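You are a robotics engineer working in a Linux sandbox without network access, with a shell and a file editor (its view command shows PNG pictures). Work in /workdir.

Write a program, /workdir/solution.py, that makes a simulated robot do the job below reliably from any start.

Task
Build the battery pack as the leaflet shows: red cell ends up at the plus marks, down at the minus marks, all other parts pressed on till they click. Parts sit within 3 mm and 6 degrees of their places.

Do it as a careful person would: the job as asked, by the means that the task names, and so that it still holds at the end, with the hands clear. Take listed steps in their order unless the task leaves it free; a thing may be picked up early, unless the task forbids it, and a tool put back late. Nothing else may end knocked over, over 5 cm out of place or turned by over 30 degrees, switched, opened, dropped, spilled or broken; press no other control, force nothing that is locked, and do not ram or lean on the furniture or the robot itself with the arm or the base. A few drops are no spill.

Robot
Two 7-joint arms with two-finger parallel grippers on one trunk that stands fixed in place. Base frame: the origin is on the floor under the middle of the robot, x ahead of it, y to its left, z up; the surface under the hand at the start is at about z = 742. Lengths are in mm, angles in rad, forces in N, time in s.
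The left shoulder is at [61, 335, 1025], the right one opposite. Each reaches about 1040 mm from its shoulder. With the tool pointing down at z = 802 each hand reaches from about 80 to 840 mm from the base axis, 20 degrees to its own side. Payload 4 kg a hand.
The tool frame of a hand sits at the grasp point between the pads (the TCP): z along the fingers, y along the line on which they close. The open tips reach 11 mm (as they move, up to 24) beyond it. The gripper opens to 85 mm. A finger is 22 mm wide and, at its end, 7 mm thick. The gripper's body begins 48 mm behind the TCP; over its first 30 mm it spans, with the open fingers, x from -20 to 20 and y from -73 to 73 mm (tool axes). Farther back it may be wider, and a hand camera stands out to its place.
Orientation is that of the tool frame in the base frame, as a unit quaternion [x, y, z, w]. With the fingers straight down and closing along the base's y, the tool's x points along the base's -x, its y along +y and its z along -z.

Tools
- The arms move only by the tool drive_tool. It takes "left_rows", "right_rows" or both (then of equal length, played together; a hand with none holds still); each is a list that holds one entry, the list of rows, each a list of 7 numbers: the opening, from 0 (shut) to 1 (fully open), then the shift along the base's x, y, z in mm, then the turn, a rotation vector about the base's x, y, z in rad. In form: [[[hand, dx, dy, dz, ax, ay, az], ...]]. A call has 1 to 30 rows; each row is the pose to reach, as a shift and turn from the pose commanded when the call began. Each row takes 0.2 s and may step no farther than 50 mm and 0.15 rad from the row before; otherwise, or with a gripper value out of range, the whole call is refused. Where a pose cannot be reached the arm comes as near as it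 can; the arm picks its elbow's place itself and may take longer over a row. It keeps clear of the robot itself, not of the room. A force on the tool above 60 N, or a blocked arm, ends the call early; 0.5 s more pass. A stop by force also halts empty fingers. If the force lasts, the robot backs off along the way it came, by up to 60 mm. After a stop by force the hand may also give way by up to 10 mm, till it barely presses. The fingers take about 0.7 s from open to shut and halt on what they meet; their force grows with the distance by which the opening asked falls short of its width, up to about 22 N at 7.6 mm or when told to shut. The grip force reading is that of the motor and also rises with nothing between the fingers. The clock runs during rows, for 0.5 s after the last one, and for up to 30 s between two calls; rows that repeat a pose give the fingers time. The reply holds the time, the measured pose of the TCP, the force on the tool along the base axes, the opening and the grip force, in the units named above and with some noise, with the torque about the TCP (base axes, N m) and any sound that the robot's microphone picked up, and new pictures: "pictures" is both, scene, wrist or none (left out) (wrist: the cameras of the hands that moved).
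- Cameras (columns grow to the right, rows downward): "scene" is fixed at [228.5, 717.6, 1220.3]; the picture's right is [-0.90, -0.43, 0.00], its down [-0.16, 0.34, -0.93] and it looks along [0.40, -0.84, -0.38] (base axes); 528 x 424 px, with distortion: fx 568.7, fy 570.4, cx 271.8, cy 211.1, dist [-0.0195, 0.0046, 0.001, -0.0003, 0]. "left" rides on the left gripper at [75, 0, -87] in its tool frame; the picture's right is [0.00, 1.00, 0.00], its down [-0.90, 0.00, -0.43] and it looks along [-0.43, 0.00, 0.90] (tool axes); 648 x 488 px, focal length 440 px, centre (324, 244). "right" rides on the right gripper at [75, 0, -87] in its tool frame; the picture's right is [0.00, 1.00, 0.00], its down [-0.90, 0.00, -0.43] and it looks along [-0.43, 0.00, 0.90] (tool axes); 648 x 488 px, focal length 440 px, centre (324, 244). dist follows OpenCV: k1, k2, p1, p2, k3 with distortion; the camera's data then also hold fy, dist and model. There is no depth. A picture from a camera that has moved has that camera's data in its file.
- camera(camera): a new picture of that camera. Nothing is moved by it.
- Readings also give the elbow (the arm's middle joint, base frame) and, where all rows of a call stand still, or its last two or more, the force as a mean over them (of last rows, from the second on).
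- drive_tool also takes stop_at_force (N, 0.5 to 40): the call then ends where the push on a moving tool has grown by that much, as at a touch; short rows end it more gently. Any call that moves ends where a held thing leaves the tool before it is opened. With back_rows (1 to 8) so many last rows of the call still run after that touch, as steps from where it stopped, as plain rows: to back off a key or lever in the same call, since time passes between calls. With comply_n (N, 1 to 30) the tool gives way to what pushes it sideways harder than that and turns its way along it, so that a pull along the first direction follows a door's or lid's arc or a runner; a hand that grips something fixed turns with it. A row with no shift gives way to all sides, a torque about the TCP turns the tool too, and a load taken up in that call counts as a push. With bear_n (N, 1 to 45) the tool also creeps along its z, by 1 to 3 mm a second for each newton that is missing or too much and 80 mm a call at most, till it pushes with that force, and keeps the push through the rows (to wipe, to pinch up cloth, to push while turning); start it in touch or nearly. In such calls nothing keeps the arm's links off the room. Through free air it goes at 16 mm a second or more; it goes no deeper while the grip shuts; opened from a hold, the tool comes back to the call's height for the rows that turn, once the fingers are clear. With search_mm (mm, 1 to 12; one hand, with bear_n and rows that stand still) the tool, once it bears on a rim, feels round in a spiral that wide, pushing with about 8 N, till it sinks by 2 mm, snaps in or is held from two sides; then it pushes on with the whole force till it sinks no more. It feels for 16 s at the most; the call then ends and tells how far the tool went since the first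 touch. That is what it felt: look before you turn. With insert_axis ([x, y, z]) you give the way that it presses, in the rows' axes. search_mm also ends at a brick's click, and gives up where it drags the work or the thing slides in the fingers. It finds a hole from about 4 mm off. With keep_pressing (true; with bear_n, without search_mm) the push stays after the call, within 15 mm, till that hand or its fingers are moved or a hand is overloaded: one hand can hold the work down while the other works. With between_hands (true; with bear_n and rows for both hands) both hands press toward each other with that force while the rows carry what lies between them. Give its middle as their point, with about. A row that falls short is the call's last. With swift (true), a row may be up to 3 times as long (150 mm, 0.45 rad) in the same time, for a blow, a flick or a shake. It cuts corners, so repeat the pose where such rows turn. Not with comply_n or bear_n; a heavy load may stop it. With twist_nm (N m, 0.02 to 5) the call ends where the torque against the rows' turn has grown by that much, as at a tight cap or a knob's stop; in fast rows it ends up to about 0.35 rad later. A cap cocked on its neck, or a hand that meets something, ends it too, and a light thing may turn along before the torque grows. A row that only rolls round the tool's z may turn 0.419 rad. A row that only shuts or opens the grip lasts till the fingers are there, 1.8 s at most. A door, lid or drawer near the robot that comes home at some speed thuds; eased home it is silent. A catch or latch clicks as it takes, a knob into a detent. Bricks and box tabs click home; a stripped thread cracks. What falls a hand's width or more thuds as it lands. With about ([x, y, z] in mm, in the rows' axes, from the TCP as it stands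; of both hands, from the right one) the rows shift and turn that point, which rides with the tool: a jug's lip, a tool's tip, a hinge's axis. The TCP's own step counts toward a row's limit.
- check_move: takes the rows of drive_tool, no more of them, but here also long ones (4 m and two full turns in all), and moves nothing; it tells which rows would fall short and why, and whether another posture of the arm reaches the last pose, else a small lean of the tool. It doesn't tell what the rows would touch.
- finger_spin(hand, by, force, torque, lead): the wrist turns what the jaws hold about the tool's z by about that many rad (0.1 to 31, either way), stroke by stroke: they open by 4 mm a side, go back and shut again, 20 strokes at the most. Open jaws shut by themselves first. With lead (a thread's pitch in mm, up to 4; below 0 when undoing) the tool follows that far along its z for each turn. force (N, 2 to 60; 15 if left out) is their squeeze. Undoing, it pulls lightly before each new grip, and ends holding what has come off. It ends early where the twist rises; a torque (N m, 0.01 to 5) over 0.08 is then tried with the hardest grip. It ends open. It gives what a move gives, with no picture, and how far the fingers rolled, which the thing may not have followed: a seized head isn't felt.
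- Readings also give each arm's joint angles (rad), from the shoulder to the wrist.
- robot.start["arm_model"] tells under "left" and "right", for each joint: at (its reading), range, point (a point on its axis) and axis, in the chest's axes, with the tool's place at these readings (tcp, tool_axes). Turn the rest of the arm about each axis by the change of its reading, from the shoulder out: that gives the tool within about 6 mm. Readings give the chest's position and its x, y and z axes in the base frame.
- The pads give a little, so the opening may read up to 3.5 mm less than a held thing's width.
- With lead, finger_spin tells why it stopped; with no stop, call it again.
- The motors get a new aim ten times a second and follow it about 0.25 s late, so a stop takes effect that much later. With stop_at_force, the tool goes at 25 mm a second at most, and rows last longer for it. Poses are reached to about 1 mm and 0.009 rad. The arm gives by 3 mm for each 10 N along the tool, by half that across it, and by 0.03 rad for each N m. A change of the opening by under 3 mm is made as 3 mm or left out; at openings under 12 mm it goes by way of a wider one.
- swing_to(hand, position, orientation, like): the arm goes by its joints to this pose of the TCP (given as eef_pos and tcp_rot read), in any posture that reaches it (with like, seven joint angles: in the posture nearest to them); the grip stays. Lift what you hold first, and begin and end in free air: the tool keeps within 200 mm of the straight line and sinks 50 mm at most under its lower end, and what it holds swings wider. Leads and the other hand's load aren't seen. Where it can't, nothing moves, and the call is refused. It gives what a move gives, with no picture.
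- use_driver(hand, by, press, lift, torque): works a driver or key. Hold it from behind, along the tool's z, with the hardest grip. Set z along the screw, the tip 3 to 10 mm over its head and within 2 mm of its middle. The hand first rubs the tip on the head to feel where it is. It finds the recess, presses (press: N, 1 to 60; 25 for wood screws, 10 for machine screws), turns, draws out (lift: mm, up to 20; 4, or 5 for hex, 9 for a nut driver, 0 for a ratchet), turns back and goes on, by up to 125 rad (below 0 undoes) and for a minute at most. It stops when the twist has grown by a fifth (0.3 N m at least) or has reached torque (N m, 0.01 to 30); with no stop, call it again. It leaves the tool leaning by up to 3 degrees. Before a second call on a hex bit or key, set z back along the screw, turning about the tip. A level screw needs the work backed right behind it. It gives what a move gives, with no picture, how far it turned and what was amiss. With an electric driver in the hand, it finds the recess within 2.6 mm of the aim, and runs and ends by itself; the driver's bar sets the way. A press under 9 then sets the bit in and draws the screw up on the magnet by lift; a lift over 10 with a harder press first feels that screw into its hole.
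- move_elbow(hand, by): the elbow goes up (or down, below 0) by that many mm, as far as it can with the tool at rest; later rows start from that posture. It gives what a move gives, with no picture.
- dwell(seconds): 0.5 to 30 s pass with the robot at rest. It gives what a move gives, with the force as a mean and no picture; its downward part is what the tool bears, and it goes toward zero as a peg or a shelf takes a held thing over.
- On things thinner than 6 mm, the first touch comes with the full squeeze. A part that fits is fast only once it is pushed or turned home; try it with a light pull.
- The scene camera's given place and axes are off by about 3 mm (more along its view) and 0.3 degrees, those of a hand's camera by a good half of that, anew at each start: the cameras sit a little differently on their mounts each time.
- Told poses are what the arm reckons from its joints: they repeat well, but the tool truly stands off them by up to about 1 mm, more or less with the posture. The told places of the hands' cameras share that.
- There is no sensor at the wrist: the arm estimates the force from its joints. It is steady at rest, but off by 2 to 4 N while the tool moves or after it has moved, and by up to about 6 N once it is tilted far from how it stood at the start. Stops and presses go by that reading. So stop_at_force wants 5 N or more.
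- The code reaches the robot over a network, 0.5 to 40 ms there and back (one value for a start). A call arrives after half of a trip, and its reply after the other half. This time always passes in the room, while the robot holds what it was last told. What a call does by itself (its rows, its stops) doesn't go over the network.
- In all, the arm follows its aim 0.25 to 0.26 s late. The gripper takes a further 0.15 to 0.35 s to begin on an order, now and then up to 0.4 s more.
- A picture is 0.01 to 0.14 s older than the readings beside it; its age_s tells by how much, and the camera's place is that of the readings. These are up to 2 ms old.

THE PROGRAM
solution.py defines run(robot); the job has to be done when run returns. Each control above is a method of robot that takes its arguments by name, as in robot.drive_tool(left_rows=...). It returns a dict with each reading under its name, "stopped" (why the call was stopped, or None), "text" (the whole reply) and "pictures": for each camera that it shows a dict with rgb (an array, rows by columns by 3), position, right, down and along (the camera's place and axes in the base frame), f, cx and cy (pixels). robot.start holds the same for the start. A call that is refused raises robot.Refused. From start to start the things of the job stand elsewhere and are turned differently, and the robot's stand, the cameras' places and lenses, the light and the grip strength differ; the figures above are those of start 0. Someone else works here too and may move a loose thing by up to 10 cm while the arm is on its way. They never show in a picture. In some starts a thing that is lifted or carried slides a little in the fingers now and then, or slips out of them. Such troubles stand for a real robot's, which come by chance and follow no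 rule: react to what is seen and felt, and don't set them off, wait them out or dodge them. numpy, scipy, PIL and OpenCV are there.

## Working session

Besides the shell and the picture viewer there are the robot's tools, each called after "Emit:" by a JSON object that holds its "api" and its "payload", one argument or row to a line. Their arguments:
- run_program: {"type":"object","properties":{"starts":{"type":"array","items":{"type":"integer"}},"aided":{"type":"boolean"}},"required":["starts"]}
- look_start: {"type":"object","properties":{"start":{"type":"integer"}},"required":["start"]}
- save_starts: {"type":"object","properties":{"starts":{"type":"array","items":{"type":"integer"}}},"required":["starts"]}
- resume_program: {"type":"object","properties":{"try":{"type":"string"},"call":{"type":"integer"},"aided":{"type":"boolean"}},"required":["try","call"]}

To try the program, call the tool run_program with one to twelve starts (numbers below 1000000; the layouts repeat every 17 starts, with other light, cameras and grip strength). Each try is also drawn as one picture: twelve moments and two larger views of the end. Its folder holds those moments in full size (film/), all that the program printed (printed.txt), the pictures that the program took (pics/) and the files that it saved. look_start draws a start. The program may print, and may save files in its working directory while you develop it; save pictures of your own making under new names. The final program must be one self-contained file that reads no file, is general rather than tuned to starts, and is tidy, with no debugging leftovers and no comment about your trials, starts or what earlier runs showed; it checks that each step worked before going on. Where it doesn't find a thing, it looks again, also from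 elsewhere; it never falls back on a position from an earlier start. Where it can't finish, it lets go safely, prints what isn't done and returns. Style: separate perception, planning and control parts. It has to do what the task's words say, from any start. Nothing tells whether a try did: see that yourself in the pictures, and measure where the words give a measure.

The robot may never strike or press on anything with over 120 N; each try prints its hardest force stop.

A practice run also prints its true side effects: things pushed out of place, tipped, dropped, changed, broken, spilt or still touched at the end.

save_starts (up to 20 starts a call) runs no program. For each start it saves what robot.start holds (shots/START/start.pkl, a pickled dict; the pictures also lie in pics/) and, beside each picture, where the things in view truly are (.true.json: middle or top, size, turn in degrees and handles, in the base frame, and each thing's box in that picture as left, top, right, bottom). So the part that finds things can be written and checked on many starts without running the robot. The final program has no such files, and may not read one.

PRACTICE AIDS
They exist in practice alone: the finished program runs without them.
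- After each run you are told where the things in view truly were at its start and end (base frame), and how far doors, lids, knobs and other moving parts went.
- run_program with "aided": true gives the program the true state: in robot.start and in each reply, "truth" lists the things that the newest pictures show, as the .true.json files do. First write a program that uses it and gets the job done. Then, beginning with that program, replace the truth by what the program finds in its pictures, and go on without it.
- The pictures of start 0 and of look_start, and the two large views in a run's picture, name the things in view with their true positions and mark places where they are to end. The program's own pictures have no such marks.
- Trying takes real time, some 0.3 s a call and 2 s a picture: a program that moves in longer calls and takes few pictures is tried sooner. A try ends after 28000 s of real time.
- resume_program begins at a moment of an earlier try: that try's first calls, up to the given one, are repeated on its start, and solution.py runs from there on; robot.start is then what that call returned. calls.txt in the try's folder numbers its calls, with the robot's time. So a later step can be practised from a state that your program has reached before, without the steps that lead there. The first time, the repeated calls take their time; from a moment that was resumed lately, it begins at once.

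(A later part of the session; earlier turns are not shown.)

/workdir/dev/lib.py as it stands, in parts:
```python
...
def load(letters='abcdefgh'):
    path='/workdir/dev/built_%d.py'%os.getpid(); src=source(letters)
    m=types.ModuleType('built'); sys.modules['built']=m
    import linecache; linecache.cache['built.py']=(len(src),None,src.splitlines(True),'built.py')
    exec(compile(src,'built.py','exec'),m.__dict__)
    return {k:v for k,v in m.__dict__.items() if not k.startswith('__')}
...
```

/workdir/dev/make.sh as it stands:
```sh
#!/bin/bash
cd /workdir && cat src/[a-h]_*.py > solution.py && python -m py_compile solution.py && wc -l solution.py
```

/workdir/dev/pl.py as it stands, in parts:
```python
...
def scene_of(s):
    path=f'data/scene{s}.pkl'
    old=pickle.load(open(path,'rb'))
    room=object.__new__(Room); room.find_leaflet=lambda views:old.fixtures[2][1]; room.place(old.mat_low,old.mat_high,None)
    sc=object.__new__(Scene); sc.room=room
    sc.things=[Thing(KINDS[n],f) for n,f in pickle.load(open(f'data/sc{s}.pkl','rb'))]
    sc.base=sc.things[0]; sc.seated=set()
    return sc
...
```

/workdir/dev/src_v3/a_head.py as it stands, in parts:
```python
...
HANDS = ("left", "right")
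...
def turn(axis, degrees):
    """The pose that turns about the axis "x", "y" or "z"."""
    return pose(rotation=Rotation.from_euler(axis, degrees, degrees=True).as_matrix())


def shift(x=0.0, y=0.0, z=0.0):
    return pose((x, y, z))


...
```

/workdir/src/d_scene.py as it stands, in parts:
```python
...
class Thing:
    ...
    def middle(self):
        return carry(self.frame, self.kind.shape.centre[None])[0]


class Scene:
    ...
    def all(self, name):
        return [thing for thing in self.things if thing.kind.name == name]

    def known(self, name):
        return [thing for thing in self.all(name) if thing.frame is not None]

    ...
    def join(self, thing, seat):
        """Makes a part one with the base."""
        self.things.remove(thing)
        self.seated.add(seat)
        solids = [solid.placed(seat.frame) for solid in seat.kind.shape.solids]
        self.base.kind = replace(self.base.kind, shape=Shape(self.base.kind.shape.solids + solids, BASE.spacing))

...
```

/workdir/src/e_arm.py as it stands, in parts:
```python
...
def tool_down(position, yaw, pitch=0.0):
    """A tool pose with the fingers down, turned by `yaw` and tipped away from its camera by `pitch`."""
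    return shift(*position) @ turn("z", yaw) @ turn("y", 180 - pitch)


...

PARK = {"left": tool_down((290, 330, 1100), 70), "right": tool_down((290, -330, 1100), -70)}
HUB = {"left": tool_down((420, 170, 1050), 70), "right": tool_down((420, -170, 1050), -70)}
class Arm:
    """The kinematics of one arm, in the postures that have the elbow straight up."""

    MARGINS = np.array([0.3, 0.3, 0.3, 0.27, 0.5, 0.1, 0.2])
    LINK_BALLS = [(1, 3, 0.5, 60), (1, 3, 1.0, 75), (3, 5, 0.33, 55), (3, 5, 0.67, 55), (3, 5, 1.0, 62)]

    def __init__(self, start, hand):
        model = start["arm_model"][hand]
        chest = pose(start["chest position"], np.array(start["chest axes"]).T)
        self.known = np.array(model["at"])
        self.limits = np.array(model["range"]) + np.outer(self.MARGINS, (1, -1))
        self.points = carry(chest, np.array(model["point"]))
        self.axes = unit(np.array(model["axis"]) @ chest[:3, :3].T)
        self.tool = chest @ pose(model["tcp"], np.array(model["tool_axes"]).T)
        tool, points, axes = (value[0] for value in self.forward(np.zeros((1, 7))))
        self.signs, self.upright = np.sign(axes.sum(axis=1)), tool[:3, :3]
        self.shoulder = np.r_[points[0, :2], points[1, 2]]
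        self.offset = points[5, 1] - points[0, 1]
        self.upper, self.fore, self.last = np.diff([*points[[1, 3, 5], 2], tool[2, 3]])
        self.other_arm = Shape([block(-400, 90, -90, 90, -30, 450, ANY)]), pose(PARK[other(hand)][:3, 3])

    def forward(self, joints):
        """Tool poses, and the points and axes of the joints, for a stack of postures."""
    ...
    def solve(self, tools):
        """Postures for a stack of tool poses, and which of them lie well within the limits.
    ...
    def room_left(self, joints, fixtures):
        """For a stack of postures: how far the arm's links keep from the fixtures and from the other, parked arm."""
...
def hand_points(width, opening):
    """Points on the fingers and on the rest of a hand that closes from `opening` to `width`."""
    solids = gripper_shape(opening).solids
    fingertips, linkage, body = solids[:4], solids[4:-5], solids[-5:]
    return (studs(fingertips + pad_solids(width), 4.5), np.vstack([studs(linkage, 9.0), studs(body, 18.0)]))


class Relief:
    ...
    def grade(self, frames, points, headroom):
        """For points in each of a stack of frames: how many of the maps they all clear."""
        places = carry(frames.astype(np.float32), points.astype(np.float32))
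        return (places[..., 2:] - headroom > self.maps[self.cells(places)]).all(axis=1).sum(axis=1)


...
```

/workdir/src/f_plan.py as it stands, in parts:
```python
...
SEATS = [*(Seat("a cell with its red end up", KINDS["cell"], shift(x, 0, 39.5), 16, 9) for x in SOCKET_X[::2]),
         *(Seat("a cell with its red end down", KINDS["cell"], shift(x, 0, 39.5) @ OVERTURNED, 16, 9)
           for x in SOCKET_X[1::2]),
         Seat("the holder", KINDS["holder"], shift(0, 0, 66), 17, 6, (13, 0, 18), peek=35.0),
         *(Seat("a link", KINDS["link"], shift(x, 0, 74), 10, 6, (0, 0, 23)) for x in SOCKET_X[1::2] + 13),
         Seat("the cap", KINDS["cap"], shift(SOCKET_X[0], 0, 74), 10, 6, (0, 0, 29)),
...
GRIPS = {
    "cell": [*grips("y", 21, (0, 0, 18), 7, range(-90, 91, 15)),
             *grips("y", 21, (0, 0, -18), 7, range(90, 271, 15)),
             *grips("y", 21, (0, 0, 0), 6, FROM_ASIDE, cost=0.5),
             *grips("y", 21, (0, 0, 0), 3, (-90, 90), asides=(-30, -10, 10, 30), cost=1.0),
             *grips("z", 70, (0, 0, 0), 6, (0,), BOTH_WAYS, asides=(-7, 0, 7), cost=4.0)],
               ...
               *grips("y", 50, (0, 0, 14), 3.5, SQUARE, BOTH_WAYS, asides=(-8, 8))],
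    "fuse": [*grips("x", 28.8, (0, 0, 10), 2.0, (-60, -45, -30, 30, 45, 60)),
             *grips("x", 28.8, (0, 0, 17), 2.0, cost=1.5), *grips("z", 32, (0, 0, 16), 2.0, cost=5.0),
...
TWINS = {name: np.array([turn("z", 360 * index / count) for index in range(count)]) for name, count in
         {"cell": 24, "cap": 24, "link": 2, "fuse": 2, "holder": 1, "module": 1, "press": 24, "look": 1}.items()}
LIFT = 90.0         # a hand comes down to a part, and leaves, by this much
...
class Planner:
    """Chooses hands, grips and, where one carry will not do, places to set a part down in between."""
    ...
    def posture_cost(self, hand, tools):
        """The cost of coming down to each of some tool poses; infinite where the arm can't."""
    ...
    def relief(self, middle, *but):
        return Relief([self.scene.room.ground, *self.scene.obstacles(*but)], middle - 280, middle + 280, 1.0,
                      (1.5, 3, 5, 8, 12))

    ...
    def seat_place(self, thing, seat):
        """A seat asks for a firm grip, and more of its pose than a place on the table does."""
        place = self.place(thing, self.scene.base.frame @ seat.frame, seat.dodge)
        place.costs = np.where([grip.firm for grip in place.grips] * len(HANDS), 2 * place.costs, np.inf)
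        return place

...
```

```bash
cd /workdir; cat > dev/pl3.py <<'E'
from pl import *
for s in map(int,sys.argv[1:]):
  sc=scene_of(s); st=pickle.load(open(f'shots/{s}/start.pkl','rb')); arms={h:Arm(st,h) for h in HANDS}
  pl=Planner(arms,sc,lambda h:arms[h].solve(PARK[h][None])[0][0])
  for seat in SEATS[:-1]: sc.join(sc.known(seat.kind.name)[0],seat)
  print('==',s,[(t.kind.name,t.middle.round()) for t in sc.things],'yaw',np.degrees(np.arctan2(sc.base.frame[1,0],sc.base.frame[0,0])),'leaflet',sc.room.fixtures[2][1][:3,3],'wall',sc.room.low)
  seat=SEATS[-1]; th=sc.all('fuse')[0]; fr=sc.base.frame@seat.frame; rel=pl.relief(fr[:3,3],th); print(fr[:3,3], 'fuse up',th.frame[2,:3])
  for i,g in enumerate(GRIPS['fuse'][:9]):
    for tw in TWINS['fuse']:
      T=fr@tw@g.tool; T[:2,3]-=seat.dodge*T[:2,2]
      p=np.degrees(np.arccos(-T[2,2])); f,b=hand_points(g.width,g.width+6); gr=rel.grade(T[None],f,1.5),rel.grade(T[None],b,4.)
      if p<62 and min(gr)>0:
        print(i,'pitch %.0f'%p,'z',T[:2,2],'cam up %.1f'%T[2,0],gr)
        for h in HANDS:
            q,ok=arms[h].solve(np.array([T,shift(z=LIFT)@T])); print('    ',h,pl.posture_cost(h,T[None]),q[0],q[1],ok,arms[h].room_left(q,sc.room.fixtures))
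E
python dev/pl3.py 9 14
```

```text
== 9 [('base', array([398., -73., 792.])), ('rack', array([577., 212., 752.])), ('stand', array([ 675., -228.,  750.])), ('fuse', array([ 629., -191.,  747.]))] yaw -19.11788783573257 leaflet [845.39 -11.91 742.01] wall [ 198. -495.]
[254.82 -23.38 747.85] fuse up [0.   1.   0.03]
1 pitch 45 z [0.23 0.67] cam up -0.7 (array([3]), array([5]))
     left [inf] [1.39 1.11 0.   1.23 0.36 1.53 0.36] [1.39 0.96 0.   1.21 0.36 1.67 0.42] [ True  True] [ -4.21 -78.69]
     right [inf] [ 0.53  1.25 -0.    2.93 -2.67  1.68  0.6 ] [ 0.53  0.51 -0.    2.88 -2.56  0.99  0.2 ] [False False] [169.39 152.74]
1 pitch 45 z [-0.23 -0.67] cam up -0.7 (array([3]), array([5]))
     left [inf] [ 0.38  0.82  0.    2.35 -1.65  0.79  0.05] [ 0.38  0.53  0.    2.33 -1.35  0.81 -0.39] [False False] [158.77 248.82]
     right [inf] [ 1.1   1.12 -0.    1.18  0.1   1.62  0.1 ] [ 1.1   0.98 -0.    1.16  0.1   1.77  0.11] [ True  True] [ 11.14 -39.46]
4 pitch 45 z [-0.23 -0.67] cam up 0.7 (array([3]), array([5]))
     left [inf] [ 0.38  0.82  0.    2.35 -1.65  0.79 -3.09] [ 0.38  0.53  0.    2.33 -1.35  0.81  2.75] [False False] [158.77 248.82]
     right [inf] [ 1.1   1.12 -0.    1.18  0.1   1.62 -3.04] [ 1.1   0.98 -0.    1.16  0.1   1.77 -3.03] [False False] [ 11.14 -39.46]
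4 pitch 45 z [0.23 0.67] cam up 0.7 (array([3]), array([5]))
     left [inf] [ 1.39  1.11  0.    1.23  0.36  1.53 -2.78] [ 1.39  0.96  0.    1.21  0.36  1.67 -2.72] [ True  True] [ -4.21 -78.69]
     right [inf] [ 0.53  1.25 -0.    2.93 -2.67  1.68 -2.54] [ 0.53  0.51 -0.    2.88 -2.56  0.99 -2.94] [False False] [169.39 152.74]
5 pitch 60 z [-0.28 -0.82] cam up 0.9 (array([4]), array([5]))
     left [inf] [ 0.2   1.05  0.    2.29 -1.56  1.03 -2.9 ] [ 0.2   0.76  0.    2.34 -1.42  1.05  3.11] [False False] [ 87.34 177.38]
     right [inf] [ 1.11  1.37 -0.    0.82  0.12  1.99 -3.03] [ 1.11  1.22 -0.    0.87  0.13  2.09 -3.02] [False False] [29.15 -7.46]
5 pitch 60 z [0.29 0.82] cam up 0.9 (array([4]), array([5]))
     left [inf] [ 1.43  1.33  0.    0.93  0.43  1.85 -2.77] [ 1.43  1.18  0.    0.97  0.45  1.95 -2.72] [ True False] [ 23.95 -43.87]
     right [inf] [ 0.14  1.81 -0.    2.9  -2.15  1.99 -1.81] [ 0.14  1.67 -0.    3.14 -2.11  2.04 -1.73] [False False] [117.57 119.29]
== 14 [('base', array([ 643., -172.,  794.])), ('rack', array([611., 161., 752.])), ('stand', array([ 725., -278.,  750.])), ('fuse', array([ 564., -199.,  747.]))] yaw 88.05944362987128 leaflet [ 913.8  -200.31  742.01] wall [ 250. -543.]
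[ 637.87 -323.22  750.8 ] fuse up [-0.    1.    0.03]
1 pitch 45 z [-0.71  0.02] cam up -0.7 (array([3]), array([3]))
     left [inf] [ 0.67  1.59  0.    0.   -0.53  2.15 -0.79] [ 0.67  1.51  0.    0.   -0.56  2.23 -0.85] [False False] [123.95 124.58]
     right [inf] [-0.    1.6  -0.    0.   -0.03  2.33 -0.04] [-0.    1.49 -0.    0.   -0.03  2.43 -0.05] [False False] [ 79.95 118.73]
1 pitch 45 z [ 0.71 -0.03] cam up -0.7 (array([3]), array([5]))
     left [inf] [1.1  1.44 0.   0.39 0.81 1.03 1.74] [1.1  1.33 0.   0.36 0.75 1.14 1.85] [ True  True] [-11.22 -58.42]
     right [inf] [ 0.05  0.81 -0.    2.27  3.06  0.73  0.01] [ 0.05  0.54 -0.    2.25  3.01  0.44  0.07] [False False] [146.83 142.78]
4 pitch 45 z [ 0.71 -0.03] cam up 0.7 (array([3]), array([5]))
     left [inf] [ 1.1   1.44  0.    0.39  0.81  1.03 -1.4 ] [ 1.1   1.33  0.    0.36  0.75  1.14 -1.29] [ True  True] [-11.22 -58.42]
     right [inf] [ 0.05  0.81 -0.    2.27  3.06  0.73 -3.13] [ 0.05  0.54 -0.    2.25 -0.13 -0.44  0.07] [False  True] [146.83 142.78]
4 pitch 45 z [-0.71  0.02] cam up 0.7 (array([3]), array([5]))
     left [inf] [ 0.67  1.59  0.    0.   -0.53  2.15  2.35] [ 0.67  1.51  0.    0.   -0.56  2.23  2.3 ] [False False] [123.95 124.58]
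     right [inf] [-0.    1.6  -0.    0.   -0.03  2.33  3.1 ] [-0.    1.49 -0.    0.   -0.03  2.43  3.1 ] [False False] [ 79.95 118.73]
5 pitch 60 z [ 0.87 -0.03] cam up 0.9 (array([4]), array([5]))
     left [inf] [ 1.17  1.45  0.    0.6   1.24  0.98 -1.84] [ 1.17  1.3   0.    0.66  1.18  1.02 -1.73] [ True  True] [ 38.93 -37.76]
     right [inf] [ 0.06  1.07 -0.    2.39  3.06  1.37  3.11] [ 0.06  0.75 -0.    2.45  3.05  1.11  3.14] [False False] [155.4  150.42]
```

```bash
cd /workdir; python - <<'E'
def sub(f,a,b):
    s=open(f).read(); assert s.count(a)==1,(f,a,s.count(a)); open(f,'w').write(s.replace(a,b))
sub('src/e_arm.py','''np.array([0.3, 0.3, 0.3, 0.27, 0.5, 0.1, 0.2])''','''np.array([(0.3, 0.3, 0.3, 0.27, 0.5, 0.1, 0.2), (-0.3, -0.3, -0.3, -0.08, -0.5, -0.1, -0.2)]).T''')
sub('src/e_arm.py','''np.outer(self.MARGINS, (1, -1))''','''self.MARGINS''')
sub('src/e_arm.py','''tool_down((290, 330, 1100), 70), "right": tool_down((290, -330, 1100), -70)''','''tool_down((270, 340, 1190), 70), "right": tool_down((270, -340, 1190), -70)''')
sub('src/f_plan.py','''(-60, -45, -30, 30, 45, 60)''','''(-60, -52, -45, -38, -30, 30, 38, 45, 52, 60)''')
E
cat > dev/pl4.py <<'E'
"""which seats are out of reach when the base is moved"""
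from pl import *
R=float(sys.argv[1])
for s in map(int,sys.argv[2:]):
  sc=scene_of(s); st=pickle.load(open(f'shots/{s}/start.pkl','rb')); arms={h:Arm(st,h) for h in HANDS}
  pl=Planner(arms,sc,lambda h:arms[h].solve(PARK[h][None])[0][0])
  if s==0: print([arms[h].solve(PARK[h][None]) for h in HANDS],[arms[h].forward(arms[h].solve(PARK[h][None])[0])[1][0,3] for h in HANDS])
  for seat in SEATS[:-1]: sc.join(sc.known(seat.kind.name)[0],seat)
  seat=SEATS[-1]; th=sc.all('fuse')[0]; f0=sc.base.frame; r=np.random.default_rng(s); out=[]
  for k in range(12):
      a=r.uniform(0,6.3); d=R*(k>0)
      sc.base.frame=shift(d*np.cos(a),d*np.sin(a))@f0@turn('z',r.uniform(-8,8)*(k>0))
      c=pl.seat_place(th,seat).costs; out.append('%.0f(%d)'%(c.min(),np.isfinite(c).sum()))
  print(s,' '.join(out))
E
python dev/pl4.py 20 `seq 0 16`; python dev/pl4.py 80 `seq 0 16`
```

```text
[(array([[-0.05, -0.23,  0.  ,  1.59,  0.  ,  1.78,  1.97]]), array([ True])), (array([[-0.05, -0.23, -0.  ,  1.59, -0.  ,  1.78,  1.97]]), array([ True]))] [array([ -37.52,  330.23, 1434.01]), array([ -37.45, -330.18, 1434.03])]
0 13(17) 12(17) 13(16) 13(18) 13(17) 13(18) 13(18) 13(17) 12(17) 12(15) 12(17) 13(16)
1 13(17) 13(15) 12(18) 13(17) 12(18) 13(15) 12(16) 12(18) 12(18) 12(18) 12(17) 13(14)
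2 13(18) 13(20) 12(19) 12(18) 13(18) 12(16) 12(17) 13(17) 11(18) 12(18) 13(16) 11(18)
3 12(17) 13(17) 12(17) 12(18) 12(17) 12(18) 12(16) 13(16) 12(17) 12(17) 13(17) 12(18)
4 12(19) 11(19) 13(18) 12(19) 13(15) 12(18) 12(17) 12(19) 12(16) 13(19) 13(15) 12(19)
5 12(13) 12(13) 12(13) 12(11) 12(13) 12(13) 11(14) 12(11) 12(14) 12(13) 12(13) 12(13)
6 12(11) 11(11) 14(9) 11(11) 11(11) 14(9) 12(9) 12(9) 15(10) 12(11) 11(11) 12(9)
7 13(17) 13(16) 13(15) 11(18) 13(17) 13(14) 13(15) 13(16) 13(18) 12(18) 12(15) 13(14)
8 13(17) 12(15) 12(17) 13(16) 12(14) 13(17) 13(17) 13(17) 13(16) 13(15) 12(14) 13(16)
9 13(10) 13(7) 13(8) 13(8) 12(9) 12(9) 13(10) 12(10) 13(7) 13(7) 12(7) 13(8)
10 12(18) 12(17) 12(15) 12(15) 12(16) 12(18) 12(16) 12(15) 12(18) 13(15) 13(18) 13(16)
11 12(12) 12(9) 12(16) 12(14) 12(13) 12(11) 12(9) 13(16) 12(10) 13(14) 11(11) 12(10)
12 12(18) 13(13) 11(13) 12(13) 12(17) 12(18) 11(13) 11(16) 12(18) 13(13) 13(15) 12(17)
13 12(15) 12(14) 12(15) 12(13) 12(15) 12(15) 12(15) 12(14) 12(13) 12(14) 12(15) 12(14)
14 18(9) 18(5) 18(7) 18(5) 18(7) 17(7) 18(3) 17(7) 18(9) 18(9) 18(3) 17(7)
15 13(16) 13(16) 13(15) 13(16) 12(15) 12(15) 12(15) 12(17) 13(14) 12(15) 12(16) 12(15)
16 11(19) 12(19) 11(15) 13(18) 11(17) 12(19) 11(19) 13(18) 12(17) 11(16) 12(19) 12(19)
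[(array([[-0.05, -0.23,  0.  ,  1.59,  0.  ,  1.78,  1.97]]), array([ True])), (array([[-0.05, -0.23, -0.  ,  1.59, -0.  ,  1.78,  1.97]]), array([ True]))] [array([ -37.52,  330.23, 1434.01]), array([ -37.45, -330.18, 1434.03])]
0 13(17) 12(19) 12(17) 12(14) 13(15) 13(16) 13(16) 13(16) 12(16) 12(17) 11(19) 12(15)
1 13(17) 15(3) 16(3) 13(15) 12(17) 13(15) 12(15) 16(3) 15(3) 18(2) 13(17) 13(15)
2 13(18) 12(18) 12(17) 15(4) 16(4) 12(15) 12(15) 13(14) 11(18) 12(19) 16(13) 11(19)
3 12(17) 13(15) 12(17) 12(17) 12(17) 12(15) 12(16) 13(15) 12(17) 12(16) 13(15) 12(12)
4 12(19) 11(16) 13(16) 13(16) 13(17) 12(18) 12(15) 12(18) 12(17) 15(4) 12(17) 13(16)
5 12(13) 11(14) 12(9) 12(12) 12(13) 11(12) 11(14) 12(14) 12(10) 11(14) 11(14) 12(13)
6 12(11) 11(13) 14(7) 11(11) 11(10) 14(6) 14(7) 12(10) 29(1) 12(13) 11(11) 12(3)
7 13(17) 12(17) 16(4) 11(19) 12(17) 16(3) 16(4) 13(14) 12(19) 12(14) 15(4) 13(15)
8 13(17) 13(14) 12(19) 13(15) 16(4) 15(3) 15(3) 12(17) 16(3) 12(15) 12(17) 13(16)
9 13(10) 12(5) 12(10) 12(11) 12(9) 15(5) 12(8) 11(9) 14(3) 14(3) 14(3) 12(10)
10 12(18) 12(19) 12(15) 13(16) 12(14) 13(17) 12(14) 12(17) 15(3) 15(3) 15(3) 15(3)
11 12(12) 13(10) 12(16) 12(18) 11(17) 13(9) 12(11) 12(15) 12(11) 12(17) 11(18) 13(10)
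12 12(18) 21(3) 21(1) 12(18) 13(17) 12(18) 21(1) 12(12) 12(15) 21(1) 13(16) 12(18)
13 12(15) 12(13) 11(13) 11(15) 12(13) 13(15) 12(13) 12(13) 11(15) 12(13) 13(13) 12(13)
14 18(9) 18(5) 18(3) 18(5) 20(3) 18(3) 18(2) 15(7) 15(13) 18(5) 17(5) 17(5)
15 13(16) 13(14) 11(16) 12(15) 12(14) 13(12) 12(11) 12(17) 13(16) 12(11) 13(14) 12(12)
16 11(19) 11(14) 11(19) 13(20) 11(18) 14(4) 14(4) 12(20) 12(19) 11(15) 12(16) 12(18)
```

```bash
cd /workdir; (python dev/pl.py 0 1 2 3 4 5 6 7 8 > /tmp/a.txt 2>&1 & python dev/pl.py 9 10 11 12 13 14 15 16 > /tmp/b.txt 2>&1; wait); cat /tmp/a.txt /tmp/b.txt; dev/make.sh
```

```text
== 0 8 
== 1 6 fuse r c32 p2/2 r1/1 ->table
== 2 7 fuse r c33 p2/2 r1/1 ->table
== 3 9 fuse r c32 p2/2 r1/1 ->table
== 4 8 fuse r c33 p2/2 r1/1 ->table
== 5 7 fuse r c34 p17/17 r1/1 ->table
== 6 19 
== 7 8 fuse r c35 p17/17 r2/2 ->table
== 8 35 cell l c28 p0/0 r1/1 ->table; cell l c29 p11/15 r1/2 ->table
== 9 26 cell l c30 p0/0 r1/1 ->table
== 10 8 fuse r c34 p17/17 r1/2 ->table
== 11 10 
== 12 23 cell l c28 p0/0 r1/2 ->table
== 13 11 holder r c27 p21/21 r1/1 ->table; fuse r c32 p2/2 r1/1 ->table
== 14 6 
== 15 7 fuse r c42 p15/15 r1/2 ->table
== 16 37 cell l c29 p15/15 r1/1 ->table; cell l c29 p0/0 r2/1 ->table; holder l c25 p15/15 r1/2 ->table; fuse r c32 p2/2 r1/1 ->table
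1947 solution.py
```

Emit:
{"api": "run_program", "payload": {
  "starts": [31,26,25,29,33,21,32,24],
  "aided": true
}}

```text
start 31: the program ran to its end; ended at 970 s after 386 calls; force stops 0; side effects: none; picture: runs/033_start31/film.png
truly, at the start (base frame, mm): battery pack base middle [643.0, -173.0, 783.0], turned 88.0 degrees; teal battery cell middle [562.0, 52.0, 777.0], turned 67.0 degrees; teal battery cell middle [591.0, 135.0, 781.0], turned -88.0 degrees; teal battery cell middle [631.0, 137.0, 781.0], turned -88.0 degrees; teal battery cell middle [774.0, 14.0, 777.0], turned -53.0 degrees; teal battery cell middle [569.0, 183.0, 781.0], turned -88.0 degrees; teal battery cell middle [609.0, 184.0, 781.0], turned -88.0 degrees; teal battery cell middle [638.0, 84.0, 777.0], turned 115.0 degrees; upper cell holder middle [720.0, -88.0, 751.0], turned -92.0 degrees; blue cell link middle [748.0, -438.0, 753.0], turned -42.0 degrees; blue cell link middle [731.0, -368.0, 753.0], turned -4.0 degrees; blue cell link middle [463.0, -280.0, 751.0], turned 20.0 degrees; red terminal cap middle [687.0, -423.0, 756.0], turned 23.0 degrees; green protection module middle [451.0, -81.0, 750.0], turned 41.0 degrees; orange blade fuse middle [563.0, -199.0, 747.0], turned -153.0 degrees; cell rack middle [610.0, 160.0, 752.0], turned 2.0 degrees
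truly, at the end (base frame, mm): battery pack base middle [643.0, -173.0, 783.0], turned 88.0 degrees; teal battery cell middle [641.0, -252.0, 782.0], turned -11.0 degrees; teal battery cell middle [591.0, 135.0, 781.0], turned -88.0 degrees; teal battery cell middle [631.0, 137.0, 781.0], turned -88.0 degrees; teal battery cell middle [643.0, -200.0, 782.0], turned -73.0 degrees; teal battery cell middle [569.0, 183.0, 781.0], turned -88.0 degrees; teal battery cell middle [609.0, 184.0, 781.0], turned -88.0 degrees; teal battery cell middle [638.0, 84.0, 777.0], turned 115.0 degrees; upper cell holder middle [720.0, -88.0, 751.0], turned -92.0 degrees; blue cell link middle [748.0, -438.0, 753.0], turned -42.0 degrees; blue cell link middle [731.0, -368.0, 753.0], turned -4.0 degrees; blue cell link middle [463.0, -280.0, 751.0], turned 20.0 degrees; red terminal cap middle [687.0, -423.0, 756.0], turned 23.0 degrees; green protection module middle [451.0, -81.0, 750.0], turned 41.0 degrees; orange blade fuse middle [563.0, -199.0, 747.0], turned -153.0 degrees
Stopped: a cell with its red end up could not be fitted: the cell is not to be found. Not fitted: a cell with its red end up, a cell with its red end up, a cell with its red end down, a cell with its red end down, a cell with its red end down, the holder, a link, a link, a link, the cap, the module, the fuse.

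start 26: the program ran to its end; ended at 690 s after 325 calls; force stops 0; side effects: none; picture: runs/033_start26/film.png
truly, at the start (base frame, mm): battery pack base middle [397.0, -73.0, 783.0], turned -19.0 degrees; teal battery cell middle [583.0, 61.0, 777.0], turned -97.0 degrees; teal battery cell middle [556.0, 187.0, 781.0], turned -89.0 degrees; teal battery cell middle [596.0, 187.0, 781.0], turned -89.0 degrees; teal battery cell middle [703.0, 184.0, 752.0], turned 95.0 degrees; teal battery cell middle [535.0, 235.0, 781.0], turned -89.0 degrees; teal battery cell middle [575.0, 235.0, 781.0], turned -89.0 degrees; teal battery cell middle [646.0, 234.0, 781.0], turned 146.0 degrees; upper cell holder middle [634.0, -11.0, 751.0], turned -93.0 degrees; blue cell link middle [750.0, -314.0, 753.0], turned 90.0 degrees; blue cell link middle [396.0, -237.0, 751.0], turned 169.0 degrees; blue cell link middle [467.0, -297.0, 753.0], turned -45.0 degrees; red terminal cap middle [580.0, -347.0, 756.0], turned 111.0 degrees; green protection module middle [833.0, -301.0, 752.0], turned -85.0 degrees; orange blade fuse middle [627.0, -192.0, 747.0], turned -40.0 degrees; cell rack middle [576.0, 211.0, 752.0], turned 1.0 degrees
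truly, at the end (base frame, mm): battery pack base middle [398.0, -73.0, 783.0], turned -19.0 degrees; teal battery cell middle [324.0, -48.0, 781.0], turned -94.0 degrees; teal battery cell middle [348.0, -56.0, 781.0], turned -158.0 degrees; teal battery cell middle [373.0, -64.0, 781.0], turned 90.0 degrees; upper cell holder middle [397.0, -73.0, 817.0], turned -19.0 degrees; blue cell link middle [458.0, -94.0, 828.0], turned 161.0 degrees; blue cell link middle [409.0, -77.0, 828.0], turned 161.0 degrees; blue cell link middle [360.0, -60.0, 828.0], turned -19.0 degrees; red terminal cap middle [323.0, -47.0, 830.0], turned 152.0 degrees; green protection module middle [546.0, -125.0, 763.0], turned -19.0 degrees; orange blade fuse middle [256.0, -23.0, 765.0], turned -19.0 degrees; cell rack middle [576.0, 211.0, 752.0], turned 1.0 degrees; white spacer bar middle [533.0, 336.0, 754.0], turned -93.0 degrees
The battery pack is built.

start 25: the program ran to its end; ended at 666 s after 285 calls; force stops 0; side effects: none; picture: runs/033_start25/film.png
truly, at the start (base frame, mm): battery pack base middle [568.0, -172.0, 783.0], turned -90.0 degrees; teal battery cell middle [496.0, 7.0, 777.0], turned -129.0 degrees; teal battery cell middle [561.0, 64.0, 781.0], turned -92.0 degrees; teal battery cell middle [601.0, 63.0, 781.0], turned -92.0 degrees; teal battery cell middle [700.0, 47.0, 766.0], turned -125.0 degrees; teal battery cell middle [543.0, 112.0, 781.0], turned -92.0 degrees; teal battery cell middle [583.0, 111.0, 781.0], turned -92.0 degrees; teal battery cell middle [713.0, 105.0, 752.0], turned 85.0 degrees; upper cell holder middle [371.0, -83.0, 750.0], turned -4.0 degrees; blue cell link middle [682.0, -496.0,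 753.0], turned 24.0 degrees; blue cell link middle [404.0, -212.0, 751.0], turned -168.0 degrees; blue cell link middle [521.0, -438.0, 753.0], turned 57.0 degrees; red terminal cap middle [411.0, -384.0, 754.0], turned -4.0 degrees; green protection module middle [637.0, -429.0, 752.0], turned 47.0 degrees; orange blade fuse middle [495.0, -360.0, 747.0], turned -50.0 degrees; cell rack middle [582.0, 87.0, 752.0], turned -2.0 degrees
truly, at the end (base frame, mm): battery pack base middle [568.0, -171.0, 783.0], turned -90.0 degrees; teal battery cell middle [569.0, -92.0, 782.0], turned -67.0 degrees; teal battery cell middle [568.0, -144.0, 782.0], turned -112.0 degrees; teal battery cell middle [569.0, -170.0, 782.0], turned -98.0 degrees; teal battery cell middle [568.0, -247.0, 782.0], turned 123.0 degrees; teal battery cell middle [569.0, -118.0, 782.0], turned -154.0 degrees; teal battery cell middle [568.0, -223.0, 782.0], turned -111.0 degrees; teal battery cell middle [568.0, -195.0, 782.0], turned -57.0 degrees; upper cell holder middle [568.0, -170.0, 818.0], turned -90.0 degrees; blue cell link middle [568.0, -235.0, 829.0], turned 90.0 degrees; blue cell link middle [568.0, -183.0, 829.0], turned -90.0 degrees; blue cell link middle [568.0, -131.0, 829.0], turned 90.0 degrees; red terminal cap middle [568.0, -92.0, 832.0], turned 21.0 degrees; green protection module middle [568.0, -328.0, 763.0], turned -90.0 degrees; orange blade fuse middle [569.0, -20.0, 766.0], turned 90.0 degrees
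The battery pack is built.

start 29: the program ran to its end; ended at 678 s after 297 calls; force stops 0; side effects: none; picture: runs/033_start29/film.png
truly, at the start (base frame, mm): battery pack base middle [583.0, -56.0, 783.0], turned -95.0 degrees; teal battery cell middle [499.0, 89.0, 777.0], turned -45.0 degrees; teal battery cell middle [477.0, 191.0, 752.0], turned 91.0 degrees; teal battery cell middle [626.0, 172.0, 781.0], turned -88.0 degrees; teal battery cell middle [654.0, 109.0, 753.0], turned -10.0 degrees; teal battery cell middle [565.0, 217.0, 781.0], turned -88.0 degrees; teal battery cell middle [604.0, 219.0, 781.0], turned -88.0 degrees; teal battery cell middle [667.0, 236.0, 781.0], turned -3.0 degrees; upper cell holder middle [687.0, -33.0, 751.0], turned -86.0 degrees; blue cell link middle [484.0, 17.0, 753.0], turned 48.0 degrees; blue cell link middle [380.0, -32.0, 751.0], turned -113.0 degrees; blue cell link middle [559.0, -365.0, 753.0], turned 129.0 degrees; red terminal cap middle [500.0, -299.0, 756.0], turned -136.0 degrees; green protection module middle [721.0, -294.0, 752.0], turned 5.0 degrees; orange blade fuse middle [368.0, -123.0, 745.0], turned -174.0 degrees; fuse stand middle [688.0, -267.0, 750.0], turned -6.0 degrees
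truly, at the end (base frame, mm): battery pack base middle [583.0, -56.0, 783.0], turned -95.0 degrees; teal battery cell middle [590.0, 23.0, 782.0], turned 1.0 degrees; teal battery cell middle [581.0, -81.0, 782.0], turned 59.0 degrees; teal battery cell middle [587.0, -3.0, 782.0], turned -67.0 degrees; teal battery cell middle [576.0, -132.0, 782.0], turned -43.0 degrees; teal battery cell middle [578.0, -106.0, 782.0], turned -118.0 degrees; teal battery cell middle [583.0, -55.0, 782.0], turned -144.0 degrees; teal battery cell middle [586.0, -28.0, 782.0], turned -20.0 degrees; upper cell holder middle [583.0, -55.0, 818.0], turned -95.0 degrees; blue cell link middle [582.0, -68.0, 829.0], turned 85.0 degrees; blue cell link middle [587.0, -16.0, 829.0], turned -95.0 degrees; blue cell link middle [577.0, -120.0, 829.0], turned 85.0 degrees; red terminal cap middle [590.0, 23.0, 832.0], turned -164.0 degrees; green protection module middle [569.0, -212.0, 763.0], turned -95.0 degrees; orange blade fuse middle [596.0, 95.0, 767.0], turned 85.0 degrees
The battery pack is built.

start 33: the program ran to its end; ended at 916 s after 409 calls; force stops 0; side effects: none; picture: runs/033_start33/film.png
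truly, at the start (base frame, mm): battery pack base middle [667.0, -72.0, 783.0], turned -92.0 degrees; teal battery cell middle [592.0, 83.0, 777.0], turned 134.0 degrees; teal battery cell middle [618.0, 102.0, 752.0], turned 167.0 degrees; teal battery cell middle [693.0, 167.0, 781.0], turned -90.0 degrees; teal battery cell middle [736.0, 67.0, 777.0], turned -10.0 degrees; teal battery cell middle [633.0, 215.0, 781.0], turned -90.0 degrees; teal battery cell middle [673.0, 215.0, 781.0], turned -90.0 degrees; teal battery cell middle [757.0, 283.0, 753.0], turned -4.0 degrees; upper cell holder middle [790.0, 125.0, 751.0], turned -88.0 degrees; blue cell link middle [467.0, -307.0, 751.0], turned -161.0 degrees; blue cell link middle [563.0, -39.0, 753.0], turned -110.0 degrees; blue cell link middle [749.0, -125.0, 753.0], turned 64.0 degrees; red terminal cap middle [622.0, -294.0, 756.0], turned 169.0 degrees; green protection module middle [435.0, -150.0, 750.0], turned 179.0 degrees; orange blade fuse middle [704.0, -364.0, 747.0], turned 132.0 degrees; cell rack middle [673.0, 191.0, 752.0], turned 0.0 degrees
truly, at the end (base frame, mm): battery pack base middle [667.0, -72.0, 783.0], turned -92.0 degrees; teal battery cell middle [670.0, 7.0, 782.0], turned 111.0 degrees; teal battery cell middle [665.0, -149.0, 782.0], turned 122.0 degrees; teal battery cell middle [669.0, -19.0, 782.0], turned -94.0 degrees; teal battery cell middle [668.0, -45.0, 782.0], turned -21.0 degrees; teal battery cell middle [668.0, -71.0, 782.0], turned -143.0 degrees; teal battery cell middle [666.0, -123.0, 782.0], turned 180.0 degrees; teal battery cell middle [667.0, -97.0, 782.0], turned 55.0 degrees; upper cell holder middle [667.0, -71.0, 818.0], turned -92.0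 degrees; blue cell link middle [667.0, -84.0, 829.0], turned -92.0 degrees; blue cell link middle [669.0, -32.0, 829.0], turned -92.0 degrees; blue cell link middle [665.0, -136.0, 829.0], turned 88.0 degrees; red terminal cap middle [670.0, 7.0, 832.0], turned -130.0 degrees; green protection module middle [662.0, -229.0, 763.0], turned -92.0 degrees; orange blade fuse middle [672.0, 79.0, 766.0], turned 88.0 degrees
The battery pack is built.

start 21: the program ran to its end; ended at 564 s after 264 calls; force stops 0; side effects: none; picture: runs/033_start21/film.png
truly, at the start (base frame, mm): battery pack base middle [615.0, -113.0, 783.0], turned -92.0 degrees; teal battery cell middle [443.0, 7.0, 775.0], turned 104.0 degrees; teal battery cell middle [620.0, 121.0, 781.0], turned -93.0 degrees; teal battery cell middle [660.0, 119.0, 781.0], turned -93.0 degrees; teal battery cell middle [700.0, 117.0, 781.0], turned -93.0 degrees; teal battery cell middle [602.0, 170.0, 781.0], turned -93.0 degrees; teal battery cell middle [642.0, 168.0, 781.0], turned -93.0 degrees; teal battery cell middle [725.0, 254.0, 777.0], turned -48.0 degrees; upper cell holder middle [732.0, -59.0, 751.0], turned -96.0 degrees; blue cell link middle [430.0, -162.0, 751.0], turned 168.0 degrees; blue cell link middle [373.0, -231.0, 751.0], turned 130.0 degrees; blue cell link middle [642.0, -343.0, 753.0], turned 100.0 degrees; red terminal cap middle [542.0, -199.0, 756.0], turned -69.0 degrees; green protection module middle [562.0, -376.0, 752.0], turned -14.0 degrees; orange blade fuse middle [461.0, -289.0, 745.0], turned -77.0 degrees; cell rack middle [641.0, 144.0, 752.0], turned -3.0 degrees
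truly, at the end (base frame, mm): battery pack base middle [616.0, -113.0, 783.0], turned -92.0 degrees; teal battery cell middle [613.0, -190.0, 782.0], turned 160.0 degrees; teal battery cell middle [617.0, -60.0, 782.0], turned -47.0 degrees; teal battery cell middle [614.0, -164.0, 782.0], turned -45.0 degrees; teal battery cell middle [616.0, -86.0, 782.0], turned -83.0 degrees; upper cell holder middle [616.0, -112.0, 818.0], turned -92.0 degrees; blue cell link middle [614.0, -177.0, 829.0], turned 88.0 degrees; blue cell link middle [615.0, -125.0, 829.0], turned 88.0 degrees; blue cell link middle [617.0, -73.0, 829.0], turned 88.0 degrees; red terminal cap middle [618.0, -34.0, 832.0], turned -116.0 degrees; green protection module middle [611.0, -270.0, 763.0], turned -92.0 degrees; orange blade fuse middle [620.0, 38.0, 766.0], turned 88.0 degrees
The battery pack is built.

start 32: the program ran to its end; ended at 99 s after 44 calls; force stops 0; side effects: none; picture: runs/033_start32/film.png
truly, at the start (base frame, mm): battery pack base middle [546.0, -205.0, 783.0], turned -87.0 degrees; teal battery cell middle [326.0, -40.0, 775.0], turned -104.0 degrees; teal battery cell middle [603.0, 50.0, 781.0], turned -91.0 degrees; teal battery cell middle [643.0, 50.0, 781.0], turned -91.0 degrees; teal battery cell middle [683.0, 49.0, 781.0], turned -91.0 degrees; teal battery cell middle [583.0, 98.0, 781.0], turned -91.0 degrees; teal battery cell middle [623.0, 98.0, 781.0], turned -91.0 degrees; teal battery cell middle [635.0, 207.0, 777.0], turned -78.0 degrees; upper cell holder middle [432.0, -115.0, 750.0], turned 72.0 degrees; blue cell link middle [519.0, -543.0, 753.0], turned -44.0 degrees; blue cell link middle [545.0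, -454.0, 753.0], turned 146.0 degrees; blue cell link middle [409.0, -469.0, 751.0], turned 57.0 degrees; red terminal cap middle [658.0, -486.0, 756.0], turned -118.0 degrees; green protection module middle [668.0, -135.0, 752.0], turned 82.0 degrees; orange blade fuse middle [789.0, -358.0, 747.0], turned -123.0 degrees; cell rack middle [623.0, 74.0, 752.0], turned -1.0 degrees
truly, at the end (base frame, mm): battery pack base middle [546.0, -205.0, 783.0], turned -87.0 degrees; teal battery cell middle [326.0, -40.0, 775.0], turned -104.0 degrees; teal battery cell middle [603.0, 50.0, 781.0], turned -91.0 degrees; teal battery cell middle [643.0, 50.0, 781.0], turned -91.0 degrees; teal battery cell middle [683.0, 49.0, 781.0], turned -91.0 degrees; teal battery cell middle [583.0, 98.0, 781.0], turned -91.0 degrees; teal battery cell middle [623.0, 98.0, 781.0], turned -91.0 degrees; teal battery cell middle [635.0, 207.0, 777.0], turned -78.0 degrees; upper cell holder middle [432.0, -115.0, 750.0], turned 72.0 degrees; blue cell link middle [545.0, -454.0, 753.0], turned 146.0 degrees; red terminal cap middle [658.0, -486.0, 756.0], turned -118.0 degrees; green protection module middle [668.0, -135.0, 752.0], turned 82.0 degrees; orange blade fuse middle [789.0, -358.0, 747.0], turned -123.0 degrees; leaflet middle [849.0, -70.0, 875.0], turned -93.0 degrees; cell rack middle [623.0, 74.0, 752.0], turned -1.0 degrees; fuse stand middle [673.0, -328.0, 750.0], turned 0.0 degrees
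Stopped: a cell with its red end up could not be fitted: the arm has no free way. Not fitted: a cell with its red end up, a cell with its red end up, a cell with its red end up, a cell with its red end up, a cell with its red end down, a cell with its red end down, a cell with its red end down, the holder, a link, a link, a link, the cap, the module, the fuse.

start 24: the program ran to its end; ended at 527 s after 263 calls; force stops 0; side effects: none; picture: runs/033_start24/film.png
truly, at the start (base frame, mm): battery pack base middle [585.0, -189.0, 783.0], turned -91.0 degrees; teal battery cell middle [300.0, -46.0, 775.0], turned 148.0 degrees; teal battery cell middle [553.0, 67.0, 781.0], turned -90.0 degrees; teal battery cell middle [593.0, 67.0, 781.0], turned -90.0 degrees; teal battery cell middle [643.0, 25.0, 777.0], turned 4.0 degrees; teal battery cell middle [533.0, 115.0, 781.0], turned -90.0 degrees; teal battery cell middle [573.0, 115.0, 781.0], turned -90.0 degrees; teal battery cell middle [659.0, 178.0, 777.0], turned -107.0 degrees; upper cell holder middle [684.0, -138.0, 751.0], turned -91.0 degrees; blue cell link middle [690.0, -473.0, 753.0], turned 62.0 degrees; blue cell link middle [482.0, -483.0, 753.0], turned 90.0 degrees; blue cell link middle [557.0, -468.0, 753.0], turned 89.0 degrees; red terminal cap middle [626.0, -476.0, 756.0], turned 77.0 degrees; green protection module middle [490.0, -158.0, 752.0], turned 163.0 degrees; orange blade fuse middle [812.0, -471.0, 747.0], turned 45.0 degrees; fuse stand middle [673.0, -327.0, 750.0], turned 0.0 degrees
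truly, at the end (base frame, mm): battery pack base middle [585.0, -190.0, 783.0], turned -91.0 degrees; teal battery cell middle [587.0, -111.0, 782.0], turned 62.0 degrees; teal battery cell middle [586.0, -163.0, 782.0], turned -147.0 degrees; teal battery cell middle [587.0, -137.0, 782.0], turned -106.0 degrees; teal battery cell middle [585.0, -215.0, 782.0], turned -5.0 degrees; teal battery cell middle [585.0, -189.0, 782.0], turned -143.0 degrees; teal battery cell middle [584.0, -241.0, 782.0], turned -111.0 degrees; teal battery cell middle [584.0, -267.0, 782.0], turned 104.0 degrees; upper cell holder middle [585.0, -189.0, 818.0], turned -91.0 degrees; blue cell link middle [586.0, -150.0, 829.0], turned 89.0 degrees; blue cell link middle [584.0, -254.0, 829.0], turned 89.0 degrees; blue cell link middle [585.0, -202.0, 829.0], turned 89.0 degrees; red terminal cap middle [587.0, -111.0, 832.0], turned 101.0 degrees; green protection module middle [583.0, -346.0, 763.0], turned -91.0 degrees; orange blade fuse middle [588.0, -39.0, 767.0], turned 89.0 degrees
The battery pack is built.
```

```bash
cd /workdir; cat dev/t.sh dev/log.sh; dev/t.sh 033 | cut -c1-200 | head -120
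```

```text
#!/bin/bash
# troubles of all tries of a run
for d in /workdir/runs/$1*; do echo "== $(basename $d) ended:$(grep -c ^ended $d/log.txt) takes:$(grep -c ^grip $d/log.txt)"
awk '/^PLAN/{plan=$0} /^VIEW/{v=$2} /TROUBLE|REFUSED|^pressed|^found|^dig|thud|stopped/{ if($0~/stopped/ && $0~/changed by as much/ && $0!~/thud/) next; if(v==0 && $0~/^found|^dig/) next; print "  V" v, substr($0,1,130), ($0~/TROUBLE/? "<" substr(plan,6):"")}' $d/log.txt | sed 's/  */ /g; s/\[ /[/g' | uniq; done
#!/bin/bash
# compact log of a run
grep -v '^    call [0-9.]*  \[\]$' $(ls -d /workdir/runs/$1*)/log.txt | sed 's/; the commanded pose.*got//; s/the force on the tool changed by as much as was asked/FORCE/; s/  */ /g; s/\[ /[/g; s/ \]/]/g' | awk '/^VIEW/{printf "V%s ",$2; next}{print}'
== 033_start21 ended:14 takes:15
== 033_start24 ended:14 takes:15
 V13 REFUSED [0.677 1.197 0.052 0.305 -0.129 1.396 -2.812] [0.27 0.68 -0. 1.36 0.27 1.19 1.17] 
 V13 REFUSED [0.677 1.197 0.052 0.305 -0.129 1.396 -2.812] [0.47 0.94 0.03 0.83 0.07 1.29 -0.82] 
== 033_start25 ended:15 takes:16
 V16 TROUBLE the cell is not where it was <a cell with its red end up [703. 48. 761.] left table 29.1 1
== 033_start26 ended:14 takes:20
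 V9 call 113.8 stopped in row 5 (left hand): the held thing left the tool; the commanded pose is now the measured one [] 
 V9 TROUBLE the cell slipped out of the hand <a cell with its red end up [556. 187. 781.] left seats 0.1 6
 V11 found cell [557. 186. 781.] up [0. -0. 1.] 
 V26 call 284.7 stopped in row 6 (left hand): the held thing left the tool; the commanded pose is now the measured one [] 
 V26 TROUBLE the cell slipped out of the hand <a cell with its red end down [535. 234. 781.] left seats 1.2 19
 V28 found cell [493. 268. 753.] up [-0. 1. 0.] 
 V33 REFUSED [-0.112 0.426 0.079 2.232 -1.243 0.478 -1.051] [0.13 1.13 0. 1.02 -0.77 1.74 2.4 ] 
 V47 TROUBLE the fingers missed the link <a link [396. -237. 751.] right seats 0.1 11
 V49 found link [382. -293. 751.] up [-0. 0. 1.] 
== 033_start29 ended:14 takes:17
 V57 TROUBLE the fingers missed the fuse <the fuse [369. -123. 745.] right seats 16.9 2
 V59 dig fuse 11 [426. -59. 744.] 0.9 
 V59 found fuse [424. -43. 745.] up [0. -1. 0.03] 
== 033_start31 ended:2 takes:2
 V7 dig rack 0 None 0.0 
 V7 dig cell 24 [780. -53. 840.] 0.2 
 V7 dig module 11 [536. 75. 759.] 0.22 
 V22 dig rack 0 None 0.0 
 V22 dig cell 20 [778. -69. 831.] 0.22 
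 V22 dig module 11 [555. 68. 765.] 0.15 
 V22 TROUBLE the cell is not to be found <a cell with its red end up [774. 14. 777.] left seats 6.8 4
 V29 dig rack 0 None 0.0 
 V29 dig cell 20 [797. -69. 818.] 0.17 
 V29 dig module 11 [579. 81. 775.] 0.2 
 V29 TROUBLE the cell is not to be found <a cell with its red end up [774. 14. 777.] left seats 6.8 4
 V36 dig rack 0 None 0.0 
 V36 dig cell 20 [811. -61. 847.] 0.23 
 V36 dig module 11 [645. 44. 740.] 0.11 
 V36 TROUBLE the cell is not to be found <a cell with its red end up [774. 14. 777.] left seats 6.8 4
 V43 dig rack 0 None 0.0 
 V43 dig cell 20 [815. -60. 842.] 0.25 
 V43 dig module 11 [543. 78. 764.] 0.2 
 V43 TROUBLE the cell is not to be found <a cell with its red end up [774. 14. 777.] left seats 6.8 4
 V50 dig rack 0 None 0.0 
 V50 dig cell 20 [810. -47. 854.] 0.23 
 V50 dig module 11 [555. 75. 770.] 0.18 
 V50 TROUBLE the cell is not to be found <a cell with its red end up [774. 14. 777.] left seats 6.8 4
 V57 dig rack 0 None 0.0 
 V57 dig cell 20 [805. -82. 868.] 0.21 
 V57 dig module 11 [561. 59. 786.] 0.15 
 V57 TROUBLE the cell is not to be found <a cell with its red end up [774. 14. 777.] left seats 6.8 4
 V64 dig rack 0 None 0.0 
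 V64 dig cell 20 [820. -63. 836.] 0.21 
 V64 dig module 11 [576. 67. 787.] 0.08 
 V64 TROUBLE the cell is not to be found <a cell with its red end up [774. 14. 777.] left seats 6.8 4
 V71 dig rack 0 None 0.0 
 V71 dig cell 20 [789. -57. 832.] 0.21 
 V71 dig module 11 [530. 72. 760.] 0.2 
 V71 TROUBLE the cell is not to be found <a cell with its red end up [774. 14. 777.] left seats 6.8 4
 V78 dig rack 0 None 0.0 
 V78 dig cell 20 [818. -49. 842.] 0.24 
 V78 dig module 11 [555. 83. 767.] 0.18 
 V78 TROUBLE the cell is not to be found <a cell with its red end up [774. 14. 777.] left seats 6.8 4
 V85 dig rack 0 None 0.0 
 V85 dig cell 20 [794. -85. 807.] 0.22 
 V85 dig module 11 [568. 67. 768.] 0.16 
 V85 TROUBLE the cell is not to be found <a cell with its red end up [774. 14. 777.] left seats 6.8 4
 V92 dig rack 0 None 0.0 
 V92 dig cell 20 [820. -71. 872.] 0.2 
 V92 dig module 12 [534. 94. 755.] 0.48 
 V92 TROUBLE the cell is not to be found <a cell with its red end up [774. 14. 777.] left seats 6.8 4
 V99 dig rack 0 None 0.0 
 V99 dig cell 20 [797. -58. 818.] 0.17 
 V99 dig module 11 [531. 69. 765.] 0.2 
 V99 TROUBLE the cell is not to be found <a cell with its red end up [774. 14. 777.] left seats 6.8 4
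 V106 dig rack 0 None 0.0 
 V106 dig cell 20 [776. -50. 841.] 0.23 
 V106 dig module 11 [558. 76. 768.] 0.17 
 V106 TROUBLE the cell is not to be found <a cell with its red end up [774. 14. 777.] left seats 6.8 4
 V113 dig rack 0 None 0.0 
 V113 dig cell 20 [776. -72. 840.] 0.23 
 V113 dig module 11 [570. 57. 795.] 0.15 
 V113 TROUBLE the cell is not to be found <a cell with its red end up [774. 14. 777.] left seats 6.8 4
 V120 dig rack 0 None 0.0 
 V120 dig cell 20 [790. -55. 829.] 0.18 
 V120 dig module 11 [651. 43. 766.] 0.01 
 V120 TROUBLE the cell is not to be found <a cell with its red end up [774. 14. 777.] left seats 6.8 4
 V127 dig rack 0 None 0.0 
 V127 dig cell 20 [804. -64. 807.] 0.22 
 V127 dig module 11 [530. 72. 758.] 0.19 
 V127 TROUBLE the cell is not to be found <a cell with its red end up [774. 14. 777.] left seats 6.8 4
 V134 dig rack 0 None 0.0 
 V134 dig cell 20 [781. -50. 843.] 0.23 
 V134 dig module 11 [555. 75. 769.] 0.18 
 V134 TROUBLE the cell is not to be found <a cell with its red end up [774. 14. 777.] left seats 6.8 4
 V141 dig rack 0 None 0.0 
 V141 dig cell 20 [787. -65. 826.] 0.23 
 V141 dig module 11 [560. 60. 784.] 0.15 
 V141 TROUBLE the cell is not to be found <a cell with its red end up [774. 14. 777.] left seats 6.8 4
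 V148 dig rack 0 None 0.0 
 V148 dig cell 20 [819. -63. 835.] 0.24 
 V148 dig module 11 [531. 86. 755.] 0.35 
 V148 TROUBLE the cell is not to be found <a cell with its red end up [774. 14. 777.] left seats 6.8 4
 V155 dig rack 0 None 0.0 
 V155 dig cell 20 [793. -59. 826.] 0.22 
 V155 dig module 11 [539. 67. 776.] 0.2 
 V155 TROUBLE the cell is not to be found <a cell with its red end up [774. 14. 777.] left seats 6.8 4
== 033_start32 ended:0 takes:0
 V TROUBLE the arm has no free way <a cell with its red end up [604. 51. 781.] left seats 12.9 5
 V TROUBLE the arm has no free way <a cell with its red end up [637. 209. 775.] left seats 12.9 5
 V TROUBLE the arm has no free way <a cell with its red end up [327. -39. 775.] left seats 12.9 5
 V TROUBLE the arm has no free way <a cell with its red end up [684. 50. 781.] left seats 12.9 5
 V TROUBLE the arm has no free way <a cell with its red end up [637. 209. 775.] left seats 13.0 5
 V TROUBLE the arm has no free way <a cell with its red end up [327. -39. 775.] left seats 13.0 5
 V TROUBLE the arm has no free way <a cell with its red end up [637. 209. 775.] left seats 13.0 5
 V TROUBLE the arm has no free way <a cell with its red end up [604. 51. 781.] left seats 13.0 5
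 V TROUBLE the arm has no free way <a cell with its red end up [684. 50. 781.] left seats 13.0 5
 V TROUBLE the arm has no free way <a cell with its red end up [637. 209. 775.] left seats 13.1 5
 V TROUBLE the arm has no free way <a cell with its red end up [327. -39. 775.] left seats 13.3 5
 V TROUBLE the arm has no free way <a cell with its red end up [637. 209. 775.] left seats 13.4 5
 V TROUBLE the arm has no free way <a cell with its red end up [327. -39. 775.] left seats 13.4 5
 V TROUBLE the arm has no free way <a cell with its red end up [604. 51. 781.] left seats 13.4 5
 V TROUBLE the arm has no free way <a cell with its red end up [327. -39. 775.] left seats 13.4 5
```

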